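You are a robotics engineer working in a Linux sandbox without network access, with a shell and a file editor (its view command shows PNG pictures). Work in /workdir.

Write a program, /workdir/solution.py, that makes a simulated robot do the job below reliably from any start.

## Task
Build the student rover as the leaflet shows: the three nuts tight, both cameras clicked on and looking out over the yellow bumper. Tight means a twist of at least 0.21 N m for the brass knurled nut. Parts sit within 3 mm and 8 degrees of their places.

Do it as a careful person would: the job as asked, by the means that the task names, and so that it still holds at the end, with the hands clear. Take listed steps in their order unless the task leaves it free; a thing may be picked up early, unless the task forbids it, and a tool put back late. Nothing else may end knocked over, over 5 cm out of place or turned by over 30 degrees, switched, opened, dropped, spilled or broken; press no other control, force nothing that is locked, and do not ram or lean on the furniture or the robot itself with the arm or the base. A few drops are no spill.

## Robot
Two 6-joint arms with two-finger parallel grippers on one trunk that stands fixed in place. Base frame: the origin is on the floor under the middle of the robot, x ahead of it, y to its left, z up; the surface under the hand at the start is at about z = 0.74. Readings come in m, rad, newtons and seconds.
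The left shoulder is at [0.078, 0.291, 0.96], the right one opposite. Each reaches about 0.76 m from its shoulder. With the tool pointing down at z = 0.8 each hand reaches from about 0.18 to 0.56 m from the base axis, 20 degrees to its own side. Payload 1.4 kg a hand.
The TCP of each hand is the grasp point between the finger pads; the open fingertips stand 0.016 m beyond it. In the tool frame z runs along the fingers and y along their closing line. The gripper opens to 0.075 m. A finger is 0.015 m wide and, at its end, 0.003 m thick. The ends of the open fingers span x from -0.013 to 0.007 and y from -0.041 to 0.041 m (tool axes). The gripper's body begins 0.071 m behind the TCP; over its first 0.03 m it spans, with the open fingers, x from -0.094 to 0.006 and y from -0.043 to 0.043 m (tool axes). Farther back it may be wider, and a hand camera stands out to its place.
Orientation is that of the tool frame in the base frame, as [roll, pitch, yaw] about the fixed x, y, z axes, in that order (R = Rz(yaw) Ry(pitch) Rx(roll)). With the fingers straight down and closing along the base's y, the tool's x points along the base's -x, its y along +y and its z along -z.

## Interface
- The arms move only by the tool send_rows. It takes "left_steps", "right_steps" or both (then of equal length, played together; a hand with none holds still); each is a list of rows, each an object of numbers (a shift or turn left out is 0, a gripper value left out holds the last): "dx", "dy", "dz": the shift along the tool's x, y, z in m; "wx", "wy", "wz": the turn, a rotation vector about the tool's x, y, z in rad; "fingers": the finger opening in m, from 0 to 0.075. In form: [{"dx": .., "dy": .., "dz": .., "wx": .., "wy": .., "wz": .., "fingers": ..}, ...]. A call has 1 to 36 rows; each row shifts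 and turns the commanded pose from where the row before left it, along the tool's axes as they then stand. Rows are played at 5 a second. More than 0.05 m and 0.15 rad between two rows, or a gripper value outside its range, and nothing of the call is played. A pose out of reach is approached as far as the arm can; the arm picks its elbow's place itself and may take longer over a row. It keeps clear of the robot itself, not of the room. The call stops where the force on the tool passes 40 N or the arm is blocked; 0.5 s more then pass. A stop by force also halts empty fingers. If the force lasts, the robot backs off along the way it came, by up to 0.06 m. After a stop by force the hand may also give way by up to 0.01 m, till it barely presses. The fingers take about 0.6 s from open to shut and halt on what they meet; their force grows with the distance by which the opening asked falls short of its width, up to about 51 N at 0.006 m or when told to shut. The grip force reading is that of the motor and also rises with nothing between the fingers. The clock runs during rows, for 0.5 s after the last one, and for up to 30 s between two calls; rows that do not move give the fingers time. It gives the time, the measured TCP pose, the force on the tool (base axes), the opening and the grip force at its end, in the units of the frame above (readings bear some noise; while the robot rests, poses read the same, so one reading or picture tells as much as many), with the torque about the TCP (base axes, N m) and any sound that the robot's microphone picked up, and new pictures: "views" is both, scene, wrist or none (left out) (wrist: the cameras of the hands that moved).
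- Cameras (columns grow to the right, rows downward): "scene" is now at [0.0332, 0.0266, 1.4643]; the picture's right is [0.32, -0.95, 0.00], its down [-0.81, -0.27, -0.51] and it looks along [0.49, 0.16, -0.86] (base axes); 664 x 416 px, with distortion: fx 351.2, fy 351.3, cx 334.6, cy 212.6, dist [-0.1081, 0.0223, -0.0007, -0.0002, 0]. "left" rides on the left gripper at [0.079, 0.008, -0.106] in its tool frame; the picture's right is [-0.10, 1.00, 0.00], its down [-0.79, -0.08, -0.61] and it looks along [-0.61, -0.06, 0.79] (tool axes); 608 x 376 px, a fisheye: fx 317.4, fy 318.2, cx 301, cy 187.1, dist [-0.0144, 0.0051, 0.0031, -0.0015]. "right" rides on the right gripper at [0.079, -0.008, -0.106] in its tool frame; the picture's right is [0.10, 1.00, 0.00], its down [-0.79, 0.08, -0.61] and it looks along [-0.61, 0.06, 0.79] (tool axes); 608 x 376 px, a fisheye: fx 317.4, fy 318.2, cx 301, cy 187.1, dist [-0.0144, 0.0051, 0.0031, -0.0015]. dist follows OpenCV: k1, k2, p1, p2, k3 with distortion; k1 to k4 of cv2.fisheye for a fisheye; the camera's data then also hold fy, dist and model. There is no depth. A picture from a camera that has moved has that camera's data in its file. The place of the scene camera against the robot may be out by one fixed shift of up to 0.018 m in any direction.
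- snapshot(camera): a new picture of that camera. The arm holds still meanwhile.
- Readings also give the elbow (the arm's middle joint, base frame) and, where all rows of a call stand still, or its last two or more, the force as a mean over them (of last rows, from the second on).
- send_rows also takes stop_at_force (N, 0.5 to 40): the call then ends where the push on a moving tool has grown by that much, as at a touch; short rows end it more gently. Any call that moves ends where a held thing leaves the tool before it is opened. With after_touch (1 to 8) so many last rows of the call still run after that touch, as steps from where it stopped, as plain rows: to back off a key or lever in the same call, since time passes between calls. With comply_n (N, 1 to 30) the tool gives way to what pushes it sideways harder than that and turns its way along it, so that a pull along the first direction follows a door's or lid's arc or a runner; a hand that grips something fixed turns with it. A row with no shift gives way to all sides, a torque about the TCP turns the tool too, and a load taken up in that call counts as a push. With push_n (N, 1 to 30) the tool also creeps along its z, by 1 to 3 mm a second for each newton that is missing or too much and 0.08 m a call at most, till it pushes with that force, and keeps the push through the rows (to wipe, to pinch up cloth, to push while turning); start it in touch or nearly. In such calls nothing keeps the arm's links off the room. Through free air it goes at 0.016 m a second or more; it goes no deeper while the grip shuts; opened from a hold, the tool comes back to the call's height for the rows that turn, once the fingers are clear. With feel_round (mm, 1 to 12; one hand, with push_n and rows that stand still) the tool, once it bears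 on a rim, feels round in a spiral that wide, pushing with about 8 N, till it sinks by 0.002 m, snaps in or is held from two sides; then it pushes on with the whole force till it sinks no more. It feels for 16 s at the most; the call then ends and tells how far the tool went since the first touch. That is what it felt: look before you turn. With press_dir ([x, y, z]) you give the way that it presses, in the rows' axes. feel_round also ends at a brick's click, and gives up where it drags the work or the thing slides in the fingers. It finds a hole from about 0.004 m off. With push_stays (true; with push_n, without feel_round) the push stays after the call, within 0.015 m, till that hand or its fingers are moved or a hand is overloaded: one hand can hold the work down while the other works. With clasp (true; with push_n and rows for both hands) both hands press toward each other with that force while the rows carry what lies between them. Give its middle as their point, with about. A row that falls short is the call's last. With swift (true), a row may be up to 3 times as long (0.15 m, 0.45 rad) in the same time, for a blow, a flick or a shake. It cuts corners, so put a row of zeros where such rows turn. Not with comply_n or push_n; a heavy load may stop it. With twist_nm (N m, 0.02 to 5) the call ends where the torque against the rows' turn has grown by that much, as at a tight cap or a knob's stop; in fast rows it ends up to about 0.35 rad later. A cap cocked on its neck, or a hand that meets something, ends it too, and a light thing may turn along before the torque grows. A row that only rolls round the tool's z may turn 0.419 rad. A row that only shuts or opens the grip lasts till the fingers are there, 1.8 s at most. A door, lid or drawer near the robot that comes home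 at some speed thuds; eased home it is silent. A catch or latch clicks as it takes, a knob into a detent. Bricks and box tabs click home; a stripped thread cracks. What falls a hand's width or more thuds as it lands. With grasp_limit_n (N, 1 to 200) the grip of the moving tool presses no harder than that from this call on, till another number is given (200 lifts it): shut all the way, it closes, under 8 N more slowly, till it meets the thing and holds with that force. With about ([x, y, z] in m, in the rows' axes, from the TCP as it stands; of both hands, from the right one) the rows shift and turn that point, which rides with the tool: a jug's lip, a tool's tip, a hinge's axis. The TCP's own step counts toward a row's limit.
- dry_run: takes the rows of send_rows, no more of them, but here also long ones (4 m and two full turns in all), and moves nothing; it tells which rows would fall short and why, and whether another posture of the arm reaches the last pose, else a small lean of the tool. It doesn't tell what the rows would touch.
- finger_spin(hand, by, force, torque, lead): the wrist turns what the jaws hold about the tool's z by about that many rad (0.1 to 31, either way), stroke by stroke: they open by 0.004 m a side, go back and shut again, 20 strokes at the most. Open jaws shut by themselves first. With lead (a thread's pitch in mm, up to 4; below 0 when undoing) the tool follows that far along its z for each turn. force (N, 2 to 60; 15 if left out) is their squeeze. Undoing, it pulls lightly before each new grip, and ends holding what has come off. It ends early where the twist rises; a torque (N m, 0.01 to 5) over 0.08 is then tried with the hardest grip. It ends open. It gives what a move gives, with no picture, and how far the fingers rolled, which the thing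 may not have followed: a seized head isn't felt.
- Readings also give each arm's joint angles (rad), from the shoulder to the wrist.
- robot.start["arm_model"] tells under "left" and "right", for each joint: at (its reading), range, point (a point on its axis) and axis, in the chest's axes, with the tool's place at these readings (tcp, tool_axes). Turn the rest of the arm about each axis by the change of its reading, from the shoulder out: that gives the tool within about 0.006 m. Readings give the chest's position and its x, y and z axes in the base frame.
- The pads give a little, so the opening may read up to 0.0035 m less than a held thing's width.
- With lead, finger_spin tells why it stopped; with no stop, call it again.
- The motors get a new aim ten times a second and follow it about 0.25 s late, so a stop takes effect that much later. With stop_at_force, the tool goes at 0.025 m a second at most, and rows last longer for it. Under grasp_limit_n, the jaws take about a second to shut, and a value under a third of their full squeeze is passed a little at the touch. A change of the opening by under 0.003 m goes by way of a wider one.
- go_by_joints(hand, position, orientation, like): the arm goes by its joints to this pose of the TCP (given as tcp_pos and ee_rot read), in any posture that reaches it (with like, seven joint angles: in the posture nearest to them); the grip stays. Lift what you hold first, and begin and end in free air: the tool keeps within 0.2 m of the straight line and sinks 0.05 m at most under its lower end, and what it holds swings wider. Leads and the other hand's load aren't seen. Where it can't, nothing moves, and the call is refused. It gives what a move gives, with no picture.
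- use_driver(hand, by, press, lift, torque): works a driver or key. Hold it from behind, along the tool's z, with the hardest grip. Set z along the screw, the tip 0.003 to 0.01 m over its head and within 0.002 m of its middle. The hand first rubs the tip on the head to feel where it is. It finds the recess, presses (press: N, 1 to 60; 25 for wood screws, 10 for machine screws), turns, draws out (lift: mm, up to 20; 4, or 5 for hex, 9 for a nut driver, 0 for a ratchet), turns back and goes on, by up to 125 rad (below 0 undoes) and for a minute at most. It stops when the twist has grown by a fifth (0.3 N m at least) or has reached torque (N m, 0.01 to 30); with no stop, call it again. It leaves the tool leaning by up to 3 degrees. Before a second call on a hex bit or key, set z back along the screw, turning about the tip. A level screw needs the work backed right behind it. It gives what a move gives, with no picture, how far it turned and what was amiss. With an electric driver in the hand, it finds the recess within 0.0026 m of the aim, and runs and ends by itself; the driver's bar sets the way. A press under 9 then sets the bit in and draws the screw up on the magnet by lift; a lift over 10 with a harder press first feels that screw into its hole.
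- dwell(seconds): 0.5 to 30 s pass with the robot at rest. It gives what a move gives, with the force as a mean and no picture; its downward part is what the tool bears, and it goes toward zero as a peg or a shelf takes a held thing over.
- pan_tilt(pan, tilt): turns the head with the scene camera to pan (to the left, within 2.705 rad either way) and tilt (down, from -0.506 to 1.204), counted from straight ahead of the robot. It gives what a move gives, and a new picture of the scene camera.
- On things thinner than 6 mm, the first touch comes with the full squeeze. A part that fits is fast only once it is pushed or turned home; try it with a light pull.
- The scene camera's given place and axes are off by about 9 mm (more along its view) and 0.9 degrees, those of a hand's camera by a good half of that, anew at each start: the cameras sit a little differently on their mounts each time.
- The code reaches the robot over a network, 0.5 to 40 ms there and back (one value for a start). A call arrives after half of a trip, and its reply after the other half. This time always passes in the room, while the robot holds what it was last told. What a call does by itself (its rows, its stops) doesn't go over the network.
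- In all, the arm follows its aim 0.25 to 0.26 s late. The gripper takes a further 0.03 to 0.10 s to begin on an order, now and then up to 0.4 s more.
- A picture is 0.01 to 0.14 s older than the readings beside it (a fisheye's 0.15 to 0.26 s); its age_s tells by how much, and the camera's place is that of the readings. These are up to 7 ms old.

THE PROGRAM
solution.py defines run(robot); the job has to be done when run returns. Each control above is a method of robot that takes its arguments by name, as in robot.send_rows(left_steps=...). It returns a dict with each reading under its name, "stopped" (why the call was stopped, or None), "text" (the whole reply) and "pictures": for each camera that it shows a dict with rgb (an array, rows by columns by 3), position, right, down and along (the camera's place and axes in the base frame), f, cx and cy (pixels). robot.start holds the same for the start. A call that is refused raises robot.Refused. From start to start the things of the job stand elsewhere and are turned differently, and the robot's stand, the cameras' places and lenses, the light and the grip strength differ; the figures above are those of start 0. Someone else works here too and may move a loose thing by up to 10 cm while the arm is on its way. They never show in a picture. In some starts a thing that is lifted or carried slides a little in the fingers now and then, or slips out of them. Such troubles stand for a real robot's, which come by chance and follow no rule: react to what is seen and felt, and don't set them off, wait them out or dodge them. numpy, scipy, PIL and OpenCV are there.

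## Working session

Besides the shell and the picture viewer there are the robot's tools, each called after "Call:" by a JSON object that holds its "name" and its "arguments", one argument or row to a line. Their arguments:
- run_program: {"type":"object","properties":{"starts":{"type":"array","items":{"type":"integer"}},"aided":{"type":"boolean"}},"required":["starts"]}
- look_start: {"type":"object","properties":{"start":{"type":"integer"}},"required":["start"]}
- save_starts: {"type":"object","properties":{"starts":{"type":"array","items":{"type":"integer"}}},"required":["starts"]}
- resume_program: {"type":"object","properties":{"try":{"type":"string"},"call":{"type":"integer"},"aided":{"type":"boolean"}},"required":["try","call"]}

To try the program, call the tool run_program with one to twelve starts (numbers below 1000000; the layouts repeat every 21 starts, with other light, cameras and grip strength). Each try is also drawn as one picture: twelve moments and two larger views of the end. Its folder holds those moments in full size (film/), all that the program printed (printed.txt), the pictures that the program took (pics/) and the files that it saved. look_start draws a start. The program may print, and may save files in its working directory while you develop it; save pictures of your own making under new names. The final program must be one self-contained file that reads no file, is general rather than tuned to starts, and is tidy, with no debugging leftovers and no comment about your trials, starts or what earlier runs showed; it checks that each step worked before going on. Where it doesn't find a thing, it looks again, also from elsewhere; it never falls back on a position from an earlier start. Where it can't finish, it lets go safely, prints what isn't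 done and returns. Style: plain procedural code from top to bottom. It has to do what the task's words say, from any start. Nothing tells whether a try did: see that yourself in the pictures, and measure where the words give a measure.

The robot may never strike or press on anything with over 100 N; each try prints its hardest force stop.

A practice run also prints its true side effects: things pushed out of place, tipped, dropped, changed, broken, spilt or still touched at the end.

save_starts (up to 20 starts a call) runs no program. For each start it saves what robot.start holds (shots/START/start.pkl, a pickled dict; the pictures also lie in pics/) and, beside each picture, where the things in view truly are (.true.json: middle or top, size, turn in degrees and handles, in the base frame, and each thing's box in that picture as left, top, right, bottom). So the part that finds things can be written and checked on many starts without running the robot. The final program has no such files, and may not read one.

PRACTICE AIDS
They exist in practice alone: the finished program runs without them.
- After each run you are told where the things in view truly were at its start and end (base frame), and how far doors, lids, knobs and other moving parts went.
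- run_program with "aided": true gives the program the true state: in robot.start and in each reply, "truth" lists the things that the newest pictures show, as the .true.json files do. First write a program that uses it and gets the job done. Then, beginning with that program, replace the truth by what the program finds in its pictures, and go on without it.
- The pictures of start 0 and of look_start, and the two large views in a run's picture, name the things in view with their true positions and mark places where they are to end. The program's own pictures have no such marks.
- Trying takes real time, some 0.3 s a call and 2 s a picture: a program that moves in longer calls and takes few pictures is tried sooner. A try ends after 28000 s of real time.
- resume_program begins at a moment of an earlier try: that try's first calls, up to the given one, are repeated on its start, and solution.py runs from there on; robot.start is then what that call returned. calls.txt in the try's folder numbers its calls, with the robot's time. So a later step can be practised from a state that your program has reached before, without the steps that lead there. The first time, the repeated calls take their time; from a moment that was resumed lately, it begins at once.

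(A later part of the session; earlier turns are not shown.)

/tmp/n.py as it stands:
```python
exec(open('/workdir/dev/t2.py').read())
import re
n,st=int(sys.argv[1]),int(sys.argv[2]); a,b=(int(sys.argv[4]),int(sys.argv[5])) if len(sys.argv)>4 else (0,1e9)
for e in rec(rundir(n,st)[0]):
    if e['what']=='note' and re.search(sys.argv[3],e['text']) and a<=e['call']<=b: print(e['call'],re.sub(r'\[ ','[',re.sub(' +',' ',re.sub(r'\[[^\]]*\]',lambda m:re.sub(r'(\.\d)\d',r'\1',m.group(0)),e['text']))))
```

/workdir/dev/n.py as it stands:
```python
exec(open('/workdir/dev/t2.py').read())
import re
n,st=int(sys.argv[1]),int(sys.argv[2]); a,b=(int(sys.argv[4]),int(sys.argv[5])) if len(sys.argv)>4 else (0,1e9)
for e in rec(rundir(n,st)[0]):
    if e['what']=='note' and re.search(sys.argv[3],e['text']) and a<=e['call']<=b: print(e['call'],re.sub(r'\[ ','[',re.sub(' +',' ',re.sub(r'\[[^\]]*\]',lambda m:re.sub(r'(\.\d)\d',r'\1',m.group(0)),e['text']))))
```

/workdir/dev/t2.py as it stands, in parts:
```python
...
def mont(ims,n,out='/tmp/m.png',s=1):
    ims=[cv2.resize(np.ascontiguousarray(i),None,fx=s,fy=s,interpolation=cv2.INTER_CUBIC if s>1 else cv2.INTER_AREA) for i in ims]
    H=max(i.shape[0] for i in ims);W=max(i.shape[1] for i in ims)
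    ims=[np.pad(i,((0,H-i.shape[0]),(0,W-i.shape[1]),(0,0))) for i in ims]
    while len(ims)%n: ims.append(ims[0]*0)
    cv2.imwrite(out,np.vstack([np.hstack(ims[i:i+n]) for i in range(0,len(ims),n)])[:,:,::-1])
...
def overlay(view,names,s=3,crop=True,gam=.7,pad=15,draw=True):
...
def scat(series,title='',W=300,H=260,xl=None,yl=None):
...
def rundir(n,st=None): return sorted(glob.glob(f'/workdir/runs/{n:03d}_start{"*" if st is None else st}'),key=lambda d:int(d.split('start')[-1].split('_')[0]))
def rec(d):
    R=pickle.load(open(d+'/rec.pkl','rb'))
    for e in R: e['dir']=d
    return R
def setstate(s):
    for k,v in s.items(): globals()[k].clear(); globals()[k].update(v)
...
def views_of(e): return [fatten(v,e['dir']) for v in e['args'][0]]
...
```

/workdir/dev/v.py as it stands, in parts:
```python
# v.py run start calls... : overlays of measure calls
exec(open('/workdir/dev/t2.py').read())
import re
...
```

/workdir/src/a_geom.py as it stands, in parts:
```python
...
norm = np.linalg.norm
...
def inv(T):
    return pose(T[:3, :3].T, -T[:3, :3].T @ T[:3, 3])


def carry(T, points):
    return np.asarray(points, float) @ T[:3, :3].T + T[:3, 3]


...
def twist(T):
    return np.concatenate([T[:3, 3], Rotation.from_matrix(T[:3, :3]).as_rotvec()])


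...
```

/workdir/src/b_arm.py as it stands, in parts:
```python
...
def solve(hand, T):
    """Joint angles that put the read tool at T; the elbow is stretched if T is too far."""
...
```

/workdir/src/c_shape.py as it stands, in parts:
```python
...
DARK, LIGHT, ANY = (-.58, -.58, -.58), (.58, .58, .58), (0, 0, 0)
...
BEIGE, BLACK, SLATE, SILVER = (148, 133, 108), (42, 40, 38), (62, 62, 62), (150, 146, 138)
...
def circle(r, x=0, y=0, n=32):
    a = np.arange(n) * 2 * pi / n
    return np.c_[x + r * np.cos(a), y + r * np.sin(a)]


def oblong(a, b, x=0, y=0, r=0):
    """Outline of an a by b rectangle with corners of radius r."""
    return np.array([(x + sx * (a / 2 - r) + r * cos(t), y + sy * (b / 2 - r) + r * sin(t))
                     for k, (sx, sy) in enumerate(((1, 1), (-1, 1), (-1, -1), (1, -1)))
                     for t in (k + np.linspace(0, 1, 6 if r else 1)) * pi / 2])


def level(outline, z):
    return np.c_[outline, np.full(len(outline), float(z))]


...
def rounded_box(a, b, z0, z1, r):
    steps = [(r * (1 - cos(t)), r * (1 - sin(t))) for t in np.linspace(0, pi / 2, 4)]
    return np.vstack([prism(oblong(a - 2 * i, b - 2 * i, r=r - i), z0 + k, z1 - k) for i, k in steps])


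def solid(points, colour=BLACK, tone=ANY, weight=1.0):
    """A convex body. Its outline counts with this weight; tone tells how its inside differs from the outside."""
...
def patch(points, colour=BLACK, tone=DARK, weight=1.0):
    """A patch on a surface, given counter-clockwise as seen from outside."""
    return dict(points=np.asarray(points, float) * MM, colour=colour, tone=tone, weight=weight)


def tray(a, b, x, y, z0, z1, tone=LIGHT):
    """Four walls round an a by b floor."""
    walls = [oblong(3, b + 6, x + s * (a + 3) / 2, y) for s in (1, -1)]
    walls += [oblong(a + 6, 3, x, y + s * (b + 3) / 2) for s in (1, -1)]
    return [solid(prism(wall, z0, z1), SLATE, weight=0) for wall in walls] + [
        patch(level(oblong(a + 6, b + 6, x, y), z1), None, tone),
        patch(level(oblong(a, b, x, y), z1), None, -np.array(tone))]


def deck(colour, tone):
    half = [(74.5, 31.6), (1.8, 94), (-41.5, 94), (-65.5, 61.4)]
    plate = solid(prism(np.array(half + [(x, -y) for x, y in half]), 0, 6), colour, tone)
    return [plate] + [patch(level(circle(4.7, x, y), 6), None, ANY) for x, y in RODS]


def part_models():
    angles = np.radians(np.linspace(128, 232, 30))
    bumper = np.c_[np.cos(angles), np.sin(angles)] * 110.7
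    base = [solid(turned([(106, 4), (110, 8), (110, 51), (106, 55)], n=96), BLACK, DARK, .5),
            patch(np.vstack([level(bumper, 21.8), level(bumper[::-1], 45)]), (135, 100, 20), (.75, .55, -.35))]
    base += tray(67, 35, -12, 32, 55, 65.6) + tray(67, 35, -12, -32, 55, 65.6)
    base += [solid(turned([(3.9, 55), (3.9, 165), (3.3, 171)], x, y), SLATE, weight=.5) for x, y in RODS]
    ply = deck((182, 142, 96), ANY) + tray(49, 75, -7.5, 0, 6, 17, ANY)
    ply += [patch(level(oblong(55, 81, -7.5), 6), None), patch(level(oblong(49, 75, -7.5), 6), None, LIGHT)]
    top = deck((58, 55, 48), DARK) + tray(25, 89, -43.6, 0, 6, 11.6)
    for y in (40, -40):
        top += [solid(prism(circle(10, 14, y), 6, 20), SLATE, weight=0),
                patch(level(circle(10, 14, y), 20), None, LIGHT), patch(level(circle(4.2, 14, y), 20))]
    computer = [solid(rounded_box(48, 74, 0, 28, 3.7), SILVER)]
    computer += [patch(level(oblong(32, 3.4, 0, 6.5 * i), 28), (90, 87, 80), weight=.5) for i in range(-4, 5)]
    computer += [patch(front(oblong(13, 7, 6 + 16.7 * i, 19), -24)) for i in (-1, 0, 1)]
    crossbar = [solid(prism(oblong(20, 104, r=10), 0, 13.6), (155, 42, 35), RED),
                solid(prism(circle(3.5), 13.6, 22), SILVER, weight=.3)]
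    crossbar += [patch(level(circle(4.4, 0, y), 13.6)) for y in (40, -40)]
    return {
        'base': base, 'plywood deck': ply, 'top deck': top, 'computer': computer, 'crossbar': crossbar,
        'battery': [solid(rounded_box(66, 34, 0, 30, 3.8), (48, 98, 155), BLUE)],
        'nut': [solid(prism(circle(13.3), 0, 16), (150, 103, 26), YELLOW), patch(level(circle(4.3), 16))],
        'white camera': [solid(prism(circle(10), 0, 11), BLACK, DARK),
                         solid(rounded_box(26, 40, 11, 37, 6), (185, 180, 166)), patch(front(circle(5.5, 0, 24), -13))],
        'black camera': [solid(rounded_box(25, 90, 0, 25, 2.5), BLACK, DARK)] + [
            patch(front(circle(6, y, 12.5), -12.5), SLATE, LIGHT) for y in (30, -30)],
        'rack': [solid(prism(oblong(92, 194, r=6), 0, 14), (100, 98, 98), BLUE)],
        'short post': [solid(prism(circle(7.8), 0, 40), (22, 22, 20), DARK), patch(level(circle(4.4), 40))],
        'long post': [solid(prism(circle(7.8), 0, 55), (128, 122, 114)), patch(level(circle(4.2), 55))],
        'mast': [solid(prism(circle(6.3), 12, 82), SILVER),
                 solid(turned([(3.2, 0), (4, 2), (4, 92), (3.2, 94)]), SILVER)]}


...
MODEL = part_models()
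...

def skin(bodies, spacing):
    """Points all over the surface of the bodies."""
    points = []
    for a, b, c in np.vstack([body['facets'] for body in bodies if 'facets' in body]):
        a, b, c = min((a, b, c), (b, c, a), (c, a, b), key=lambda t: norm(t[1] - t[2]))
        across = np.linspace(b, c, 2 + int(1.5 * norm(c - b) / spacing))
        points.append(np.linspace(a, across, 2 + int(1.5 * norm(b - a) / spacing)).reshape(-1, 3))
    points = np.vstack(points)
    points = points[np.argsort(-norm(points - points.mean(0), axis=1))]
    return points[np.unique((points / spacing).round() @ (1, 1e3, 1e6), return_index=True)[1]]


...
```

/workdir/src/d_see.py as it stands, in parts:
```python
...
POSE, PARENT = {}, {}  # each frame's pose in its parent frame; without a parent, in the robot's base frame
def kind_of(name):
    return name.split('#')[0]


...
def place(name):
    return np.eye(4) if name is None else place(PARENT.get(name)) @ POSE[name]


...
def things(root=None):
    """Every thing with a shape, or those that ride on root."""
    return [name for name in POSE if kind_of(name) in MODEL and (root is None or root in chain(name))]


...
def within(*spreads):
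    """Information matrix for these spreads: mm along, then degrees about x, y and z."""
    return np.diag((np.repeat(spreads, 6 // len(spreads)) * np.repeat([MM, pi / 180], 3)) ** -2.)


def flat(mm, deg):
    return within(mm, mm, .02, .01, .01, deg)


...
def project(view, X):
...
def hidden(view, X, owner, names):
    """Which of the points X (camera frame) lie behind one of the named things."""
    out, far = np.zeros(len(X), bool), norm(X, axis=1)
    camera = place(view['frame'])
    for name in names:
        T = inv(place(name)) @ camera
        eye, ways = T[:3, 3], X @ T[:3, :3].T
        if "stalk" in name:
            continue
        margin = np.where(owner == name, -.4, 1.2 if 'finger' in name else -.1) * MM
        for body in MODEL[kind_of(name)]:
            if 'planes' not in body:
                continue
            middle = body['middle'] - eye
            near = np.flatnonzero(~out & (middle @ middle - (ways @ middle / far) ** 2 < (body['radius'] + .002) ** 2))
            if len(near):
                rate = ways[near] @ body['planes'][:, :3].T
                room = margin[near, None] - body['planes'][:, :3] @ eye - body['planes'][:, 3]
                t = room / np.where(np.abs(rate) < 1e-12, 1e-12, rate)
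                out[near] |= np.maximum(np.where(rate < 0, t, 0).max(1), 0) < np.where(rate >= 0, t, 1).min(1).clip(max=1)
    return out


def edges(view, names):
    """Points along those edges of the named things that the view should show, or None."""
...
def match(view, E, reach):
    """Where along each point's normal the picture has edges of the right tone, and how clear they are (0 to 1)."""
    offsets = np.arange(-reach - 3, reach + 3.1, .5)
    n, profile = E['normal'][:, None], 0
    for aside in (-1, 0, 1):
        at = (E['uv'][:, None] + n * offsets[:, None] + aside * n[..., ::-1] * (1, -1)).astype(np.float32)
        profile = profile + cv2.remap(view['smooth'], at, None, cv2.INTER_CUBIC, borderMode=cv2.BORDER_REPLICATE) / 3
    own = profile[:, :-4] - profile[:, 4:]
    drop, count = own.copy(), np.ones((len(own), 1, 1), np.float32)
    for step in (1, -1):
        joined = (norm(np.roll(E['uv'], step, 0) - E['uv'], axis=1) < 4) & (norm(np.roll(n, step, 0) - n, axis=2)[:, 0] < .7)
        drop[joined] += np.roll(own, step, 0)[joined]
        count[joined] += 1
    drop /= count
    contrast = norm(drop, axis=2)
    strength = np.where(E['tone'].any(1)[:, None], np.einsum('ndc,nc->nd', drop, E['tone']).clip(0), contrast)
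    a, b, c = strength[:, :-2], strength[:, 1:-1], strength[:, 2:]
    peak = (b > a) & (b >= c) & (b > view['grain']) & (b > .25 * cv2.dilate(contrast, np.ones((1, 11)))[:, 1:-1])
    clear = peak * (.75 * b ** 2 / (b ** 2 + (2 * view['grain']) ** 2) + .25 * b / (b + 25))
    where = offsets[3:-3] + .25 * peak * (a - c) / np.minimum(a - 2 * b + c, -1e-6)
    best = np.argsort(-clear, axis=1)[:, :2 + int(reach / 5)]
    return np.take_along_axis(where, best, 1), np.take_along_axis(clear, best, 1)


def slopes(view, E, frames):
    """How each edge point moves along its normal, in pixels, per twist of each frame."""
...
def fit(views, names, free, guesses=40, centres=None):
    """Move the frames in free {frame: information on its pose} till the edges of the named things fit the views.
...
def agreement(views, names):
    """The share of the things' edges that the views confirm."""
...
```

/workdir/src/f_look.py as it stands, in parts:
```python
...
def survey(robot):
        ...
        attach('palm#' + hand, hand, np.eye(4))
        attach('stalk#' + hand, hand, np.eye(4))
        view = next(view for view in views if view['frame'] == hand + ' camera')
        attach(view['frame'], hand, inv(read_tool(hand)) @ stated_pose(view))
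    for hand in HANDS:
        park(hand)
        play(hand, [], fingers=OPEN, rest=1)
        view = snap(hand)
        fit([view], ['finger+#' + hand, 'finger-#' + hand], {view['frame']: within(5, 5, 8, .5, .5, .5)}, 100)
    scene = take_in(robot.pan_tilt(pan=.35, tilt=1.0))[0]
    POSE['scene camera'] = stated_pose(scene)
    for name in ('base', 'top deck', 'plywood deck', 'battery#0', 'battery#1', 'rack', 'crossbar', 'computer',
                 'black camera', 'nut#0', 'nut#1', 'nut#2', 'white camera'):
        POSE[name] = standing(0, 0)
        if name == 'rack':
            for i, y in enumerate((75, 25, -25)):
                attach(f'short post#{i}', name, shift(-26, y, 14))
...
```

View /tmp/m.png

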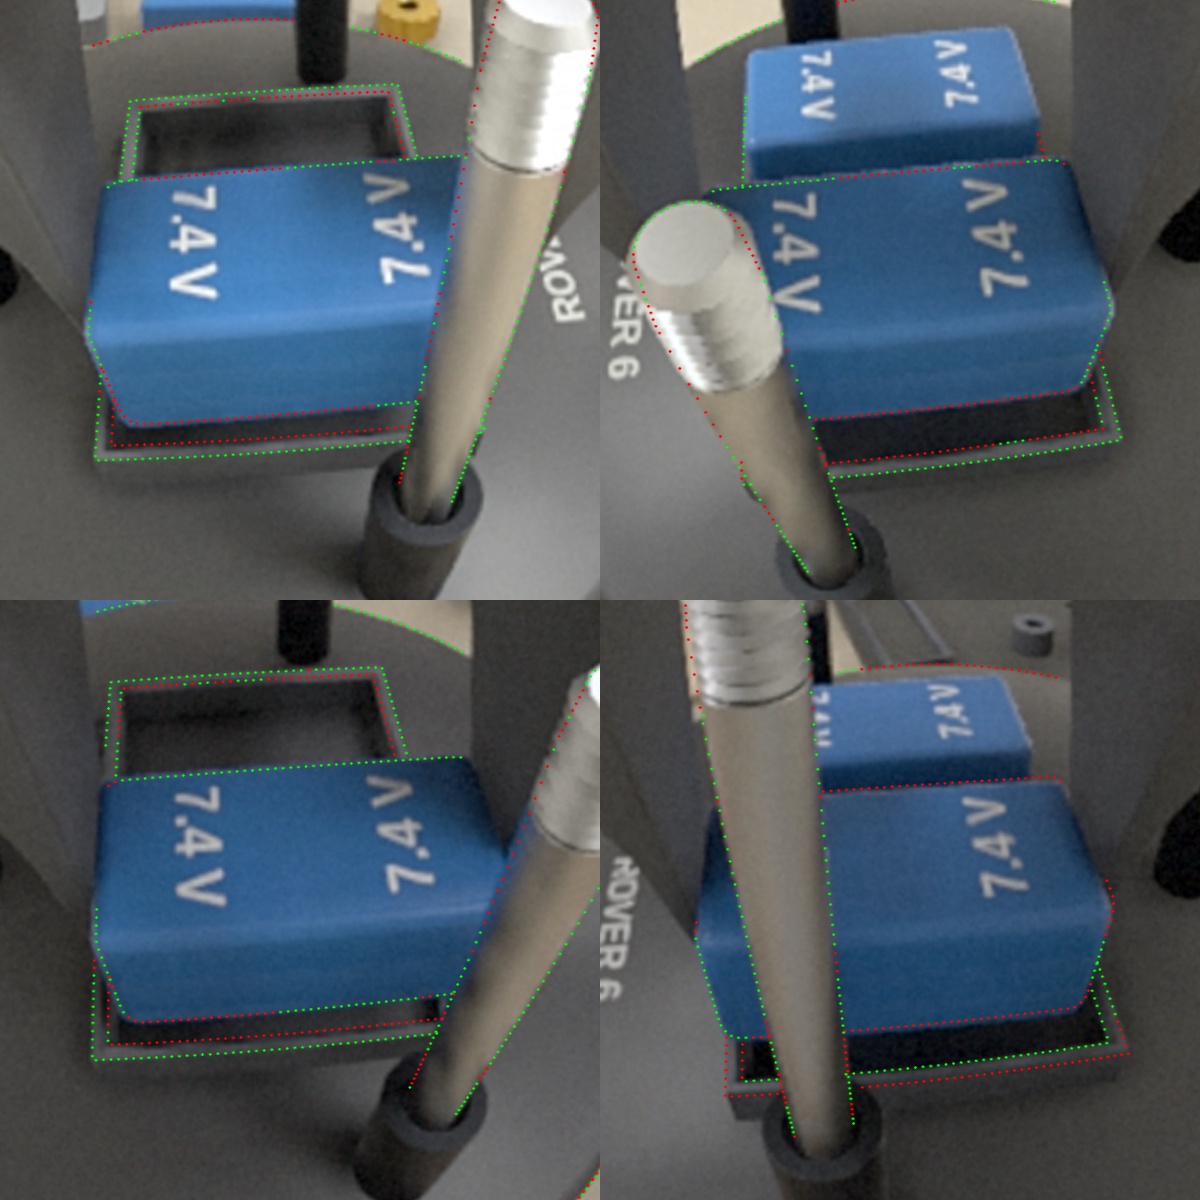

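```bash
cd /workdir && cat > dev/dims.py <<'E'
# dimension refit: subs = [(old text, template with {name:value})]
exec(open('/workdir/dev/t2.py').read())
import re
SRC=open('/workdir/src/c_shape.py').read().split('def skin')[0]
def setup(subs):
    global TPL,D
    TPL=SRC; D={}
    for t in subs:
        old,t=t if isinstance(t,tuple) else (re.sub(r'<\w+:([^>]*)>',r'\1',t),t)
        assert old in TPL,old
        for k,v in re.findall(r'<(\w+):([^>]*)>',t): D[k]=float(v)
        TPL=TPL.replace(old,re.sub(r'<(\w+):[^>]*>',r"D['\1']",t))
def build(D):
    g=dict(globals(),D=D); exec(TPL,g); return g['MODEL']
def cases(runs,want,every=1,f=None):
    out=[]
    for d in runs:
        last=None
        for e in rec(d):
            if e['what']=='measure' and want(e):
                if last is not None and last['call']==e['call']: out.pop()
                out.append(e); last=e
    out=out[::every]
    return [dict(V=views_of(e),st=e['after'],roots=list(e['args'][1]),call=e['call'],dir=e['dir']) for e in out]
def freedom(c):
    free={PARENT[v['frame']]:within(2,.5) for v in c['V']}
    for r in c['roots']:
        if PARENT.get(r) is None: free[r]=flat(3,2)
        elif PARENT[r].startswith('grip'): free[PARENT[r]]=within(1,.5,1,.7,1,.7)
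        for n in things(r):
            if n!=r and n not in free: free[n]=flat(.5,.5)
    return free
def refit(C,its=4,prior=1.,fingers=False):
    D0=dict(D); keys=list(D)
    for it in range(its):
        M0=build(D); Ms=[build({**D,k:D[k]+.2}) for k in keys]
        ch=[[k for k in M0 if any(a['points'].shape!=b['points'].shape or abs(np.sort(a['points'],0)-np.sort(b['points'],0)).max()>1e-9 for a,b in zip(M0[k],M[k]))] for M in Ms]
        H=np.eye(len(keys))/prior**2; b=H@np.array([D0[k]-D[k] for k in keys]); ag=[]
        for c in C:
            setstate(c['st']); MODEL.update(M0); names=sorted({n for r in c['roots'] for n in things(r)}); free=freedom(c)
            if fingers: h=PARENT[c['V'][0]['frame']]; names+=['finger+#'+h,'finger-#'+h]; free[c['V'][0]['frame']]=within(1,.4)
            cen={f:POSE[f] for f in free}; POSE.update(c.get('P',{}))
            fit(c['V'],names,free,12 if it<2 else 0,cen); c['P']=dict(POSE); c['names']=names; ag.append(agreement(c['V'],names))
            Js,rs,ws=[],[],[]
            for v in c['V']:
                MODEL.update(M0); E=edges(v,names)
                if not E: continue
                w,cl=match(v,E,3); blur=np.hypot(.6,.2e-3*v['f']/norm(E['X'],axis=1)); sc=cl*np.exp(-.5*(w/blur[:,None]/(2 if it<2 else 1.3))**2); k=sc.argmax(1); w=w[range(len(k)),k]; sc=sc.max(1)
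                Jd=np.zeros((len(w),len(keys))); hid=globals()['hidden']; globals()['hidden']=lambda v,X,*a:np.zeros(len(X),bool)
                for j,M in enumerate(Ms):
                    nn=[n for n in names if kind_of(n) in ch[j]]; m=np.isin(E['owner'],nn)
                    if not m.any(): continue
                    MODEL.update(M); F=edges(v,nn)
                    if not F: continue
                    d,i=cKDTree(np.c_[F['uv'],F['normal']*8,F['tone']*5]).query(np.c_[E['uv'],E['normal']*8,E['tone']*5][m])
                    Jd[m,j]=np.sum((F['uv'][i]-E['uv'][m])*(E['normal'][m]+F['normal'][i])/2,1)/.2*(d<3.5)
                globals()['hidden']=hid
                Js.append(np.c_[slopes(v,E,free),Jd]); rs.append(w); ws.append(sc*E['weight']*.3/blur**2)
            if not Js: continue
            J,r,w=np.vstack(Js),np.concatenate(rs),np.concatenate(ws); n=6*len(free); A=(J.T*w)@J; g=J.T@(w*r); I=block_diag(*free.values()); A[:n,:n]+=I
            g[:n]-=I@np.concatenate([twist(inv(cen[f])@POSE[f]) for f in free])
            K=A[n:,:n]@np.linalg.inv(A[:n,:n]); H+=A[n:,n:]-K@A[:n,n:]; b+=g[n:]-K@g[:n]
        x=np.linalg.solve(H,b)
        for k,s in zip(keys,x): D[k]+=1.2*s
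        print(it,round(np.mean(ag),3),' '.join(f'{k}={D[k]:.2f}' for k in keys),flush=True)
    print('sd',' '.join(f'{k}={s:.2f}' for k,s in zip(keys,np.diag(np.linalg.inv(H))**.5)))
    MODEL.update(build(D))
E
cat > /tmp/a.py <<'E'
exec(open('/workdir/dev/dims.py').read())
s=open('/workdir/src/c_shape.py').read()
setup([("oblong(a + 6, b + 6, x, y), z1","oblong(a + 2*<w:2.6>, b + 2*<w:2.6>, x, y), z1"),
("tray(67, 35, -12, 32, 55, 65.6) + tray(67, 35, -12, -32, 55, 65.6)","tray(<ta:68>, <tb:36>, <tx:-12>, <ty:32>, 55, <tz:65.3>) + tray(<ta:68>, <tb:36>, <tx:-12>, -<ty:32>, 55, <tz:65.3>)"),
("oblong(3, b + 6, x + s * (a + 3) / 2, y)","oblong(2.4, b + 4.8, x + s * (a + 2.4) / 2, y)"),("oblong(a + 6, 3, x, y + s * (b + 3) / 2)","oblong(a + 4.8, 2.4, x, y + s * (b + 2.4) / 2)"),
("(3.9, 55), (3.9, 165), (3.3, 171)","(<rr:4>, 55), (<rr:4>, <rz:169>), (<rt:3.2>, 171)"),
"RODS = ((<r0:58>, 0), (<r1:-30>, <r2:75>), (<r1:-30>, -<r2:75>))",
("tray(49, 75, -7.5, 0, 6, 17, ANY)","tray(<pa:50>, <pb:76>, <px:-7.5>, 0, 6, 17, ANY)"),
("oblong(55, 81, -7.5)","oblong(<pa:50>+2*<w:2.6>, <pb:76>+2*<w:2.6>, <px:-7.5>)"),("oblong(49, 75, -7.5)","oblong(<pa:50>, <pb:76>, <px:-7.5>)"),
"circle(<hole:4.7>, x, y)","rounded_box(66, 34, 0, 30, <br:3.8>)","rounded_box(48, 74, 0, 28, <cr:3.7>)","oblong(<sa:32>, <sb:3.4>, 0, <sp:6.5> * i)",
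"[(<d0:74.5>, <d1:31.6>), (<d2:1.8>, <d3:94>), (<d4:-41.5>, <d3:94>), (<d5:-65.5>, <d6:61.4>)]",
"circle(<spr:7.8>), 0, 40","circle(<sph:4.4>), 40","circle(<lpr:7.8>), 0, 55","circle(<lph:4.2>), 55",
"(106, 4), (<R:110>, 8), (<R:110>, <Rz:51>), (<R2:106>, 55)"])
C=cases(rundir(11),lambda e:e['call']<465 and (e['dir'][-1]=='3' or e['call']<260),2); print(len(C))
refit(C)
E
time python3 /tmp/a.py
```

```text
81
0 0.657 w=2.70 ta=67.68 tb=35.70 tx=-12.21 ty=32.11 tz=65.73 rr=3.89 rz=169.11 rt=3.44 r0=58.06 r1=-29.97 r2=75.12 pa=49.69 pb=75.19 px=-7.69 hole=4.82 br=3.55 cr=3.33 sa=31.86 sb=3.03 sp=6.51 d0=74.40 d1=31.74 d2=2.01 d3=94.07 d4=-41.49 d5=-65.47 d6=61.41 spr=7.68 sph=4.90 lpr=7.92 lph=3.98 R=109.95 Rz=51.12 R2=106.17
1 0.666 w=2.78 ta=67.53 tb=35.58 tx=-12.24 ty=32.11 tz=65.78 rr=3.87 rz=169.35 rt=3.50 r0=58.11 r1=-29.93 r2=75.15 pa=49.65 pb=75.05 px=-7.68 hole=4.82 br=3.55 cr=3.34 sa=31.87 sb=3.02 sp=6.51 d0=74.50 d1=31.77 d2=2.06 d3=94.07 d4=-41.46 d5=-65.48 d6=61.42 spr=7.69 sph=5.06 lpr=7.92 lph=3.95 R=109.94 Rz=51.17 R2=106.22
2 0.666 w=2.79 ta=67.51 tb=35.61 tx=-12.19 ty=32.09 tz=65.79 rr=3.88 rz=169.69 rt=3.48 r0=58.21 r1=-29.90 r2=75.19 pa=49.60 pb=75.14 px=-7.66 hole=4.84 br=3.60 cr=3.34 sa=31.84 sb=3.02 sp=6.51 d0=74.48 d1=31.79 d2=2.02 d3=94.11 d4=-41.43 d5=-65.48 d6=61.45 spr=7.69 sph=5.05 lpr=7.94 lph=3.95 R=109.88 Rz=51.29 R2=106.15
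3 0.666 w=2.79 ta=67.51 tb=35.63 tx=-12.17 ty=32.07 tz=65.80 rr=3.89 rz=169.76 rt=3.47 r0=58.25 r1=-29.88 r2=75.22 pa=49.52 pb=75.23 px=-7.61 hole=4.88 br=3.60 cr=3.34 sa=31.84 sb=3.02 sp=6.51 d0=74.52 d1=31.80 d2=2.01 d3=94.18 d4=-41.44 d5=-65.51 d6=61.45 spr=7.69 sph=5.05 lpr=7.94 lph=3.96 R=109.85 Rz=51.34 R2=106.11
sd w=0.02 ta=0.06 tb=0.05 tx=0.04 ty=0.02 tz=0.04 rr=0.01 rz=0.27 rt=0.07 r0=0.07 r1=0.05 r2=0.05 pa=0.05 pb=0.06 px=0.08 hole=0.07 br=0.07 cr=0.10 sa=0.14 sb=0.06 sp=0.01 d0=0.10 d1=0.09 d2=0.17 d3=0.09 d4=0.20 d5=0.08 d6=0.23 spr=0.01 sph=0.03 lpr=0.02 lph=0.08 R=0.05 Rz=0.09 R2=0.08
real	1m10.841s
user	2m12.516s
sys	0m0.631s
```

```bash
cd /workdir && cat > /tmp/b.py <<'E'
exec(open('/workdir/dev/t2.py').read())
# edge profile: dark finger against the table / battery against table
ims=[]
for st in (3,6):
    R=rec(rundir(11,st)[0]); M=[e for e in R if e['what']=='measure' and e['call']>23][0]
    setstate(M['after']); v=views_of(M)[0]
    for names in (['finger+#left'],['finger-#left'],['base']):
        E=edges(v,names)
        if not E: continue
        w,c=match(v,E,3); w=w[:,0]; m=c[:,0]>.9
        Y,X=np.mgrid[-4:5,-4:5]; xs=[];ys=[]
        for uv,n,o in zip(E['uv'][m],E['normal'][m],w[m]):
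            p=uv.round().astype(int); d=(p[0]+X-uv[0])*n[0]+(p[1]+Y-uv[1])*n[1]-o; a=abs((p[0]+X-uv[0])*n[1]-(p[1]+Y-uv[1])*n[0])<1
            g=v['rgb'][p[1]+Y,p[0]+X,1].astype(float); 
            if g[a].max()>120 and g[a].min()<60: xs+=list(d[a]); ys+=list(g[a])
        if xs: ims.append(scat([(xs,ys)],names[0],400,300,(-4,4),(0,200)))
mont(ims,3)
E
python3 /tmp/b.py
```

```text
(no output)
```

View /tmp/m.png

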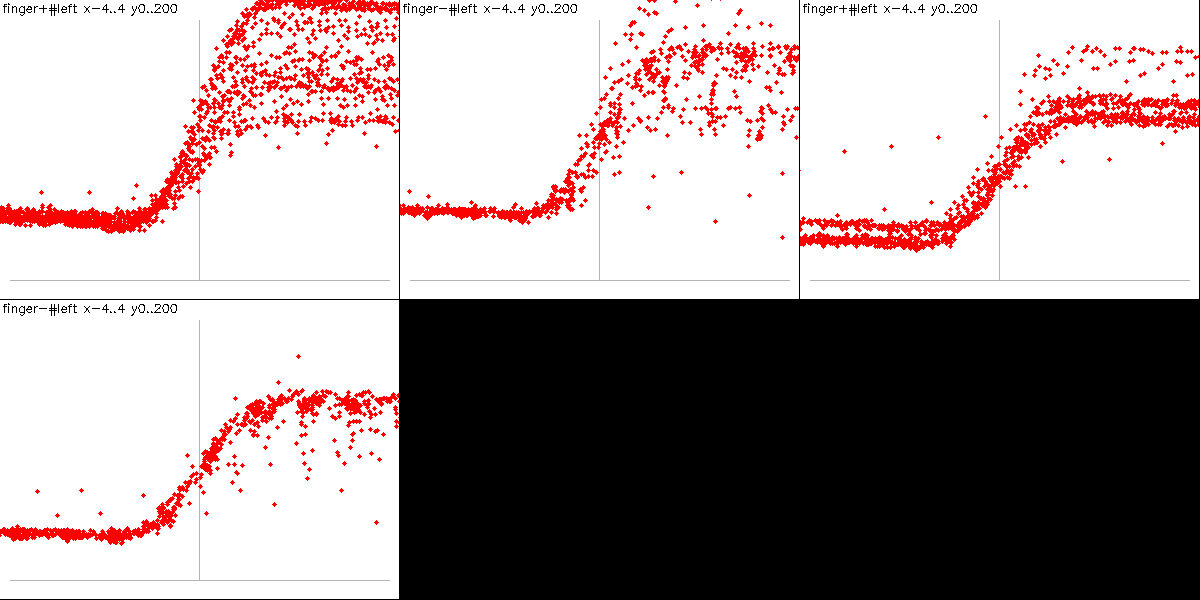

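```bash
cd /workdir && python3 - <<'E'
s=open('dev/dims.py').read()
s=s.replace("            cen={f:POSE[f] for f in free};","""            if 'Lf' in D:
                for v in c['V']:
                    o=v.setdefault('o',dict(v)); v.update(lens(o,D))
            cen={f:POSE[f] for f in free};""")
s=s.replace("                globals()['hidden']=hid\n","""                globals()['hidden']=hid
                for j,k in enumerate(keys):
                    if k[0]=='L': Jd[:,j]=np.sum((project(dict(v,**lens(v['o'],{**D,k:D[k]+.2})),E['X'])-E['uv'])*E['normal'],1)/.2
                    if k=='bias':
                        a,b2=[cv2.remap(v['smooth'],np.float32(E['uv']+E['normal']*(w+s)[:,None])[None],None,1)[0].sum(1) for s in (-2,2)]
                        Jd[:,j]=(a-b2)/(a+b2+1); w=w-Jd[:,j]*D[k]
""")
s+="""def lens(o,D): return dict(f=o['f']+D['Lf'],fy=o['fy']+D['Lf']+D['La'],cx=o['cx']+D['Lx'],cy=o['cy']+D['Ly'],dist=np.array(o['dist'])+[D['Lk']*.01,0,0,0])
"""
open('dev/dims.py','w').write(s)
s=open('/tmp/a.py').read().split('C=cases')[0]
s+="""
st=int(sys.argv[1]); D.update(Lf=0,La=0,Lx=0,Ly=0,Lk=0,bias=0)
C=cases(rundir(11,st),lambda e:e['call']<(465 if st==3 else 260) and e['args'][0][0]['frame'][0]=='l',2 if st==3 else 1); print(len(C))
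for c in C: c['V']=c['V'][:1]
refit(C,5,2)
"""
open('/tmp/a2.py','w').write(s)
E
export OMP_NUM_THREADS=1 OPENBLAS_NUM_THREADS=1; (python3 /tmp/a2.py 3 | tail -3 > /tmp/o3) & python3 /tmp/a2.py 6 | tail -3; wait; cat /tmp/o3
```

```text
3 0.688 w=2.02 ta=68.49 tb=36.75 tx=-11.98 ty=32.00 tz=66.22 rr=3.91 rz=168.96 rt=3.23 r0=58.24 r1=-29.45 r2=74.96 pa=50.00 pb=76.00 px=-7.50 hole=4.93 br=3.72 cr=3.62 sa=32.07 sb=3.30 sp=6.51 d0=74.01 d1=31.42 d2=2.03 d3=93.63 d4=-41.24 d5=-65.06 d6=61.25 spr=7.88 sph=5.23 lpr=7.95 lph=4.10 R=109.27 Rz=51.99 R2=106.08 Lf=0.25 La=0.11 Lx=0.17 Ly=-0.03 Lk=0.05 bias=0.40
4 0.688 w=1.96 ta=68.70 tb=36.85 tx=-11.90 ty=32.00 tz=66.22 rr=3.91 rz=168.91 rt=3.21 r0=58.27 r1=-29.48 r2=74.95 pa=50.00 pb=76.00 px=-7.50 hole=4.91 br=3.74 cr=3.63 sa=32.08 sb=3.30 sp=6.51 d0=74.06 d1=31.44 d2=2.04 d3=93.64 d4=-41.24 d5=-65.05 d6=61.22 spr=7.88 sph=5.22 lpr=7.95 lph=4.10 R=109.27 Rz=52.01 R2=106.10 Lf=0.22 La=0.13 Lx=0.18 Ly=-0.05 Lk=0.03 bias=0.40
sd w=0.03 ta=0.09 tb=0.06 tx=0.05 ty=0.03 tz=0.08 rr=0.01 rz=0.28 rt=0.09 r0=0.14 r1=0.07 r2=0.08 pa=2.00 pb=2.00 px=2.00 hole=0.36 br=0.08 cr=0.12 sa=0.18 sb=0.07 sp=0.02 d0=0.59 d1=0.73 d2=0.76 d3=0.35 d4=0.73 d5=0.30 d6=0.96 spr=0.02 sph=0.04 lpr=0.02 lph=0.12 R=0.09 Rz=0.12 R2=0.11 Lf=0.25 La=0.16 Lx=0.19 Ly=0.25 Lk=0.06 bias=0.04
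3 0.723 w=2.64 ta=67.39 tb=35.71 tx=-12.03 ty=32.11 tz=65.94 rr=3.92 rz=169.76 rt=3.25 r0=58.13 r1=-29.84 r2=74.93 pa=49.93 pb=75.12 px=-7.93 hole=4.96 br=3.54 cr=3.21 sa=31.96 sb=3.22 sp=6.51 d0=74.23 d1=31.62 d2=1.96 d3=93.72 d4=-41.53 d5=-65.20 d6=61.51 spr=7.84 sph=5.11 lpr=7.97 lph=4.43 R=109.59 Rz=51.79 R2=106.20 Lf=-0.11 La=0.05 Lx=0.08 Ly=-0.02 Lk=0.10 bias=0.28
4 0.724 w=2.66 ta=67.36 tb=35.68 tx=-12.03 ty=32.11 tz=65.93 rr=3.92 rz=169.78 rt=3.26 r0=58.13 r1=-29.84 r2=74.93 pa=49.96 pb=75.10 px=-7.96 hole=4.97 br=3.55 cr=3.22 sa=31.96 sb=3.22 sp=6.51 d0=74.24 d1=31.61 d2=1.95 d3=93.73 d4=-41.52 d5=-65.22 d6=61.50 spr=7.84 sph=5.10 lpr=7.97 lph=4.43 R=109.60 Rz=51.80 R2=106.16 Lf=-0.12 La=0.05 Lx=0.07 Ly=-0.01 Lk=0.10 bias=0.28
sd w=0.02 ta=0.11 tb=0.07 tx=0.06 ty=0.04 tz=0.10 rr=0.02 rz=0.22 rt=0.12 r0=0.14 r1=0.09 r2=0.09 pa=0.08 pb=0.09 px=0.10 hole=0.08 br=0.09 cr=0.12 sa=0.17 sb=0.06 sp=0.02 d0=0.16 d1=0.11 d2=0.19 d3=0.12 d4=0.23 d5=0.12 d6=0.40 spr=0.02 sph=0.05 lpr=0.02 lph=0.09 R=0.11 Rz=0.16 R2=0.15 Lf=0.29 La=0.17 Lx=0.21 Ly=0.26 Lk=0.06 bias=0.04
```

```bash
cd /workdir && cat > /tmp/b.py <<'E'
exec(open('/workdir/dev/t2.py').read())
ims=[]
for st,c,p in ((3,172,(22,50,66)),(3,226,(22,-50,66)),(6,314,(22,-50,66)),(3,482,(17,38,112)),(3,276,None),(3,82,(-45,50,66))):
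    R=rec(rundir(11,st)[0]); M=[e for e in R if e['what']=='measure' and e['call']==c][-1]
    setstate(M['after']); v=views_of(M)[0]
    P=carry(place('base'),p) if p else carry(place('plywood deck'),(17,-38,17))
    im=overlay(v,['base'],8,P,pad=25,draw=False,gam=1).astype(float); ims.append(np.clip(im*2.8,0,255).astype(np.uint8))
mont(ims,3)
E
python3 /tmp/b.py
```

```text
(no output)
```

View /tmp/m.png

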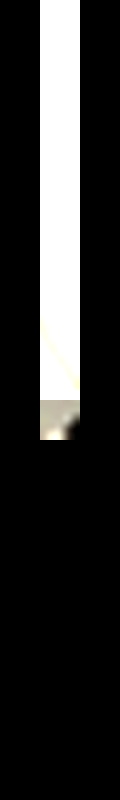

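```bash
cd /workdir && sed -i "s/carry(place('base'),p)/carry(place('base'),np.array(p)*MM)/; s/(17,-38,17))/(.017,-.038,.017))/" /tmp/b.py && python3 /tmp/b.py
```

```text
(no output)
```

View /tmp/m.png

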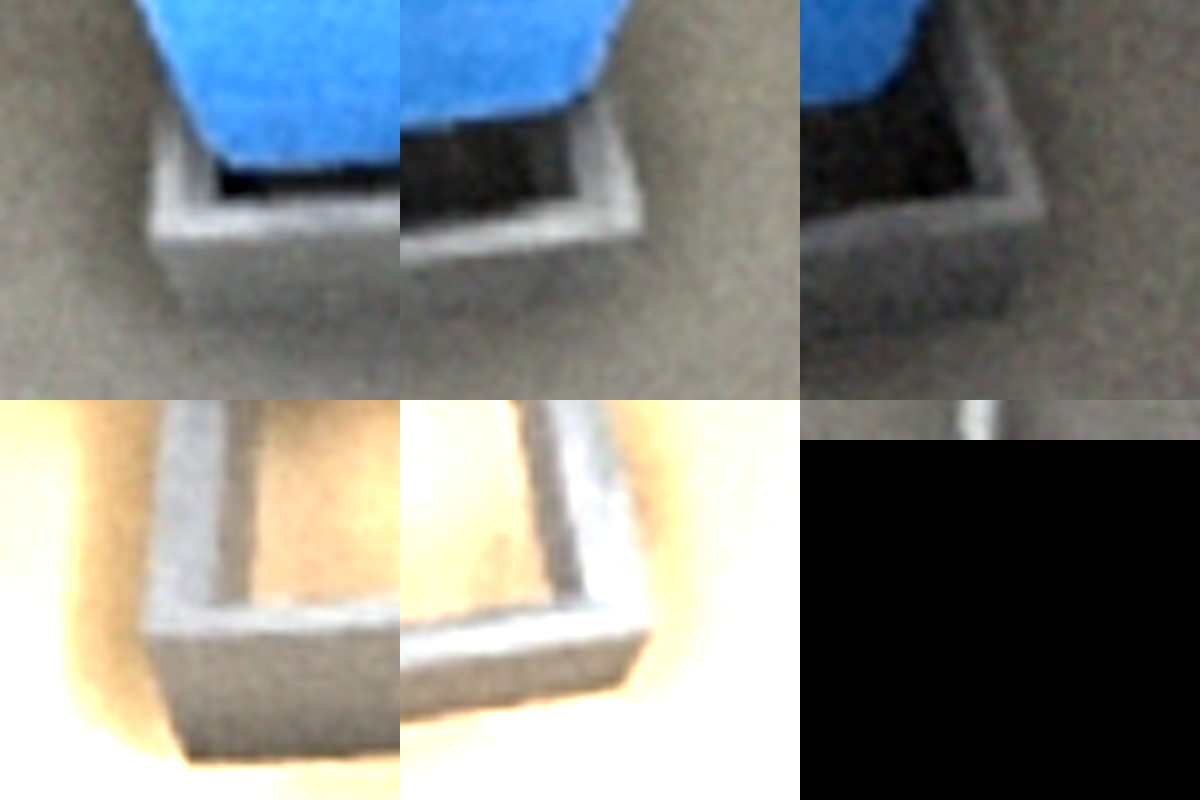

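```bash
cd /workdir && python3 - <<'E'
s=open('src/c_shape.py').read()
a=s.index('def tray'); b=s.index('def deck')
s=s[:a]+'''def tray(a, b, x, y, z0, z1, tone=LIGHT):
    """Four chamfered walls round an a by b floor."""
    rings = np.array([level(oblong(a + 2 * out, b + 2 * out, x, y), z)
                      for out, z in ((3, z1), (1.5, z1), (0, z1 - 2), (0, z0), (3, z0))])
    return [solid(np.vstack(rings[:, [i - 1, i]]), SLATE, weight=0) for i in range(4)] + [
        patch(rings[0], None, tone), patch(rings[1], None, -np.array(tone), .5), patch(rings[2], None, DARK, .5)]


'''+s[b:]
s=s.replace("tray(67, 35, -12, 32, 55, 65.6) + tray(67, 35, -12, -32, 55, 65.6)","tray(66.8, 34.8, -12, 32, 55, 66) + tray(66.8, 34.8, -12, -32, 55, 66)")
s=s.replace("(3.9, 55), (3.9, 165), (3.3, 171)","(3.9, 55), (3.9, 169.5), (3.2, 171)")
s=s.replace("tray(49, 75, -7.5, 0, 6, 17, ANY)","tray(48.8, 74.8, -8, 0, 6, 17, ANY)").replace("oblong(55, 81, -7.5)","oblong(54.8, 80.8, -8)").replace("oblong(49, 75, -7.5)","oblong(48.8, 74.8, -8)")
s=s.replace("[(74.5, 31.6), (1.8, 94), (-41.5, 94), (-65.5, 61.4)]","[(74.2, 31.6), (2, 93.8), (-41.5, 93.8), (-65.2, 61.4)]").replace("circle(4.7, x, y)","circle(5, x, y)")
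s=s.replace("(106, 4), (110, 8), (110, 51), (106, 55)","(106, 4), (109.6, 8), (109.6, 51.8), (106.1, 55)").replace("oblong(32, 3.4","oblong(32, 3.2").replace("28, 3.7","28, 3.3").replace("30, 3.8","30, 3.5")
s=s.replace("circle(7.8), 0, 40","circle(7.9), 0, 40").replace("circle(4.4), 40","circle(5.1), 40").replace("circle(7.8), 0, 55","circle(7.95), 0, 55").replace("circle(4.2), 55","circle(4.4), 55")
open('src/c_shape.py','w').write(s)
s=open('src/g_plan.py').read().replace('-7.5','-8'); open('src/g_plan.py','w').write(s)
s=open('src/d_see.py').read()
s=s.replace("""    best = np.argsort(-clear, axis=1)""","""    where -= .33 * (own.sum(2) / (profile[:, :-4] + profile[:, 4:]).sum(2).clip(1))[:, 1:-1]  # light bleeds into dark
    best = np.argsort(-clear, axis=1)""")
s=s.replace("np.where(owner == name, -.4,","np.where(owner == name, -.1,")
open('src/d_see.py','w').write(s)
E
cat > /tmp/a2.py <<'E'
exec(open('/workdir/dev/dims.py').read())
setup(["((<w:3>, z1), (<cw:1.5>, z1), (<ci:0>, z1 - <cd:2>), (0, z0), (3, z0))",
"tray(66.8, <tb:34.8>, <tx:-12>, <ty:32>, 55, <tz:66>) + tray(66.8, <tb:34.8>, <tx:-12>, -<ty:32>, 55, <tz:66>)",
"(<rr:3.9>, 55), (<rr:3.9>, <rz:169.5>), (<rt:3.2>, 171)",
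"RODS = ((<r0:58>, 0), (<r1:-30>, <r2:75>), (<r1:-30>, -<r2:75>))",
"tray(<pa:48.8>, <pb:74.8>, <px:-8>, 0, 6, <pz:17>, ANY)",
"rounded_box(<ba:66>, <bb:34>, 0, 30, <br:3.5>)","rounded_box(48, 74, 0, 28, <cr:3.3>)",
"circle(<spr:7.9>), 0, 40","circle(<sph:5.1>), 40","circle(<lph:4.4>), 55",
"oblong(<ka:92>, <kb:194>, r=<kr:6>)","circle(<mr:6.3>), <m0:12>, <m1:82>","(<mp:4>, <mz:92>), (3.2, 94)",
"(<f0:-33.9>, 0, -23.5), (<f1:-6.1>, 0, 16), (6.5, 0, 16), (6.5, <f2:2.7>, 16), (6.5, <f3:7.5>, <f4:-10.9>), (6.5, <f5:23.7>, <f6:-49.7>)","(6.5, <f5:23.7>, -64)"])
st=int(sys.argv[1]); D.update(bias=0)
C=cases(rundir(11,st),lambda e:e['call']<(465 if st==3 else 260) and e['args'][0][0]['frame'][0]=='l',2 if st==3 else 1); print(len(C))
for c in C: c['V']=c['V'][:1]
refit(C,5,1,True)
E
export OMP_NUM_THREADS=1 OPENBLAS_NUM_THREADS=1; (python3 /tmp/a2.py 3 | tail -2 > /tmp/o3) & python3 /tmp/a2.py 6 | tail -2; wait; cat /tmp/o3
```

```text
4 0.728 w=2.95 cw=1.05 ci=0.16 cd=1.70 tb=34.93 tx=-11.83 ty=32.06 tz=66.16 rr=3.92 rz=169.68 rt=3.31 r0=58.37 r1=-29.53 r2=75.00 pa=48.80 pb=74.80 px=-8.00 pz=17.00 ba=65.29 bb=33.09 br=2.68 cr=3.59 spr=7.90 sph=5.22 lph=4.13 ka=92.16 kb=194.47 kr=6.34 mr=6.48 m0=12.06 m1=81.74 mp=4.02 mz=92.21 f0=-33.48 f1=-6.01 f2=2.83 f3=7.65 f4=-10.75 f5=24.23 f6=-50.52 bias=0.22
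sd w=0.03 cw=0.04 ci=0.04 cd=0.05 tb=0.06 tx=0.05 ty=0.02 tz=0.05 rr=0.01 rz=0.23 rt=0.09 r0=0.12 r1=0.07 r2=0.06 pa=1.00 pb=1.00 px=1.00 pz=1.00 ba=0.12 bb=0.11 br=0.13 cr=0.12 spr=0.02 sph=0.04 lph=0.12 ka=0.11 kb=0.18 kr=0.26 mr=0.04 m0=0.14 m1=0.21 mp=0.11 mz=0.65 f0=0.17 f1=0.20 f2=0.05 f3=0.08 f4=0.21 f5=0.05 f6=0.10 bias=0.04
4 0.753 w=2.93 cw=1.32 ci=0.30 cd=1.91 tb=34.81 tx=-11.89 ty=32.04 tz=66.15 rr=3.94 rz=169.65 rt=3.18 r0=58.07 r1=-29.84 r2=74.89 pa=48.65 pb=74.95 px=-7.59 pz=17.19 ba=65.34 bb=33.70 br=3.17 cr=3.20 spr=7.90 sph=5.15 lph=4.58 ka=92.17 kb=194.29 kr=6.34 mr=6.46 m0=11.98 m1=82.18 mp=4.02 mz=91.75 f0=-33.26 f1=-6.29 f2=2.79 f3=7.65 f4=-10.78 f5=24.03 f6=-49.85 bias=0.28
sd w=0.03 cw=0.03 ci=0.04 cd=0.04 tb=0.06 tx=0.05 ty=0.03 tz=0.07 rr=0.02 rz=0.20 rt=0.11 r0=0.10 r1=0.08 r2=0.07 pa=0.07 pb=0.08 px=0.04 pz=0.04 ba=0.15 bb=0.20 br=0.21 cr=0.12 spr=0.02 sph=0.04 lph=0.08 ka=0.11 kb=0.19 kr=0.28 mr=0.03 m0=0.12 m1=0.15 mp=0.08 mz=0.65 f0=0.18 f1=0.21 f2=0.05 f3=0.08 f4=0.22 f5=0.05 f6=0.11 bias=0.04
```

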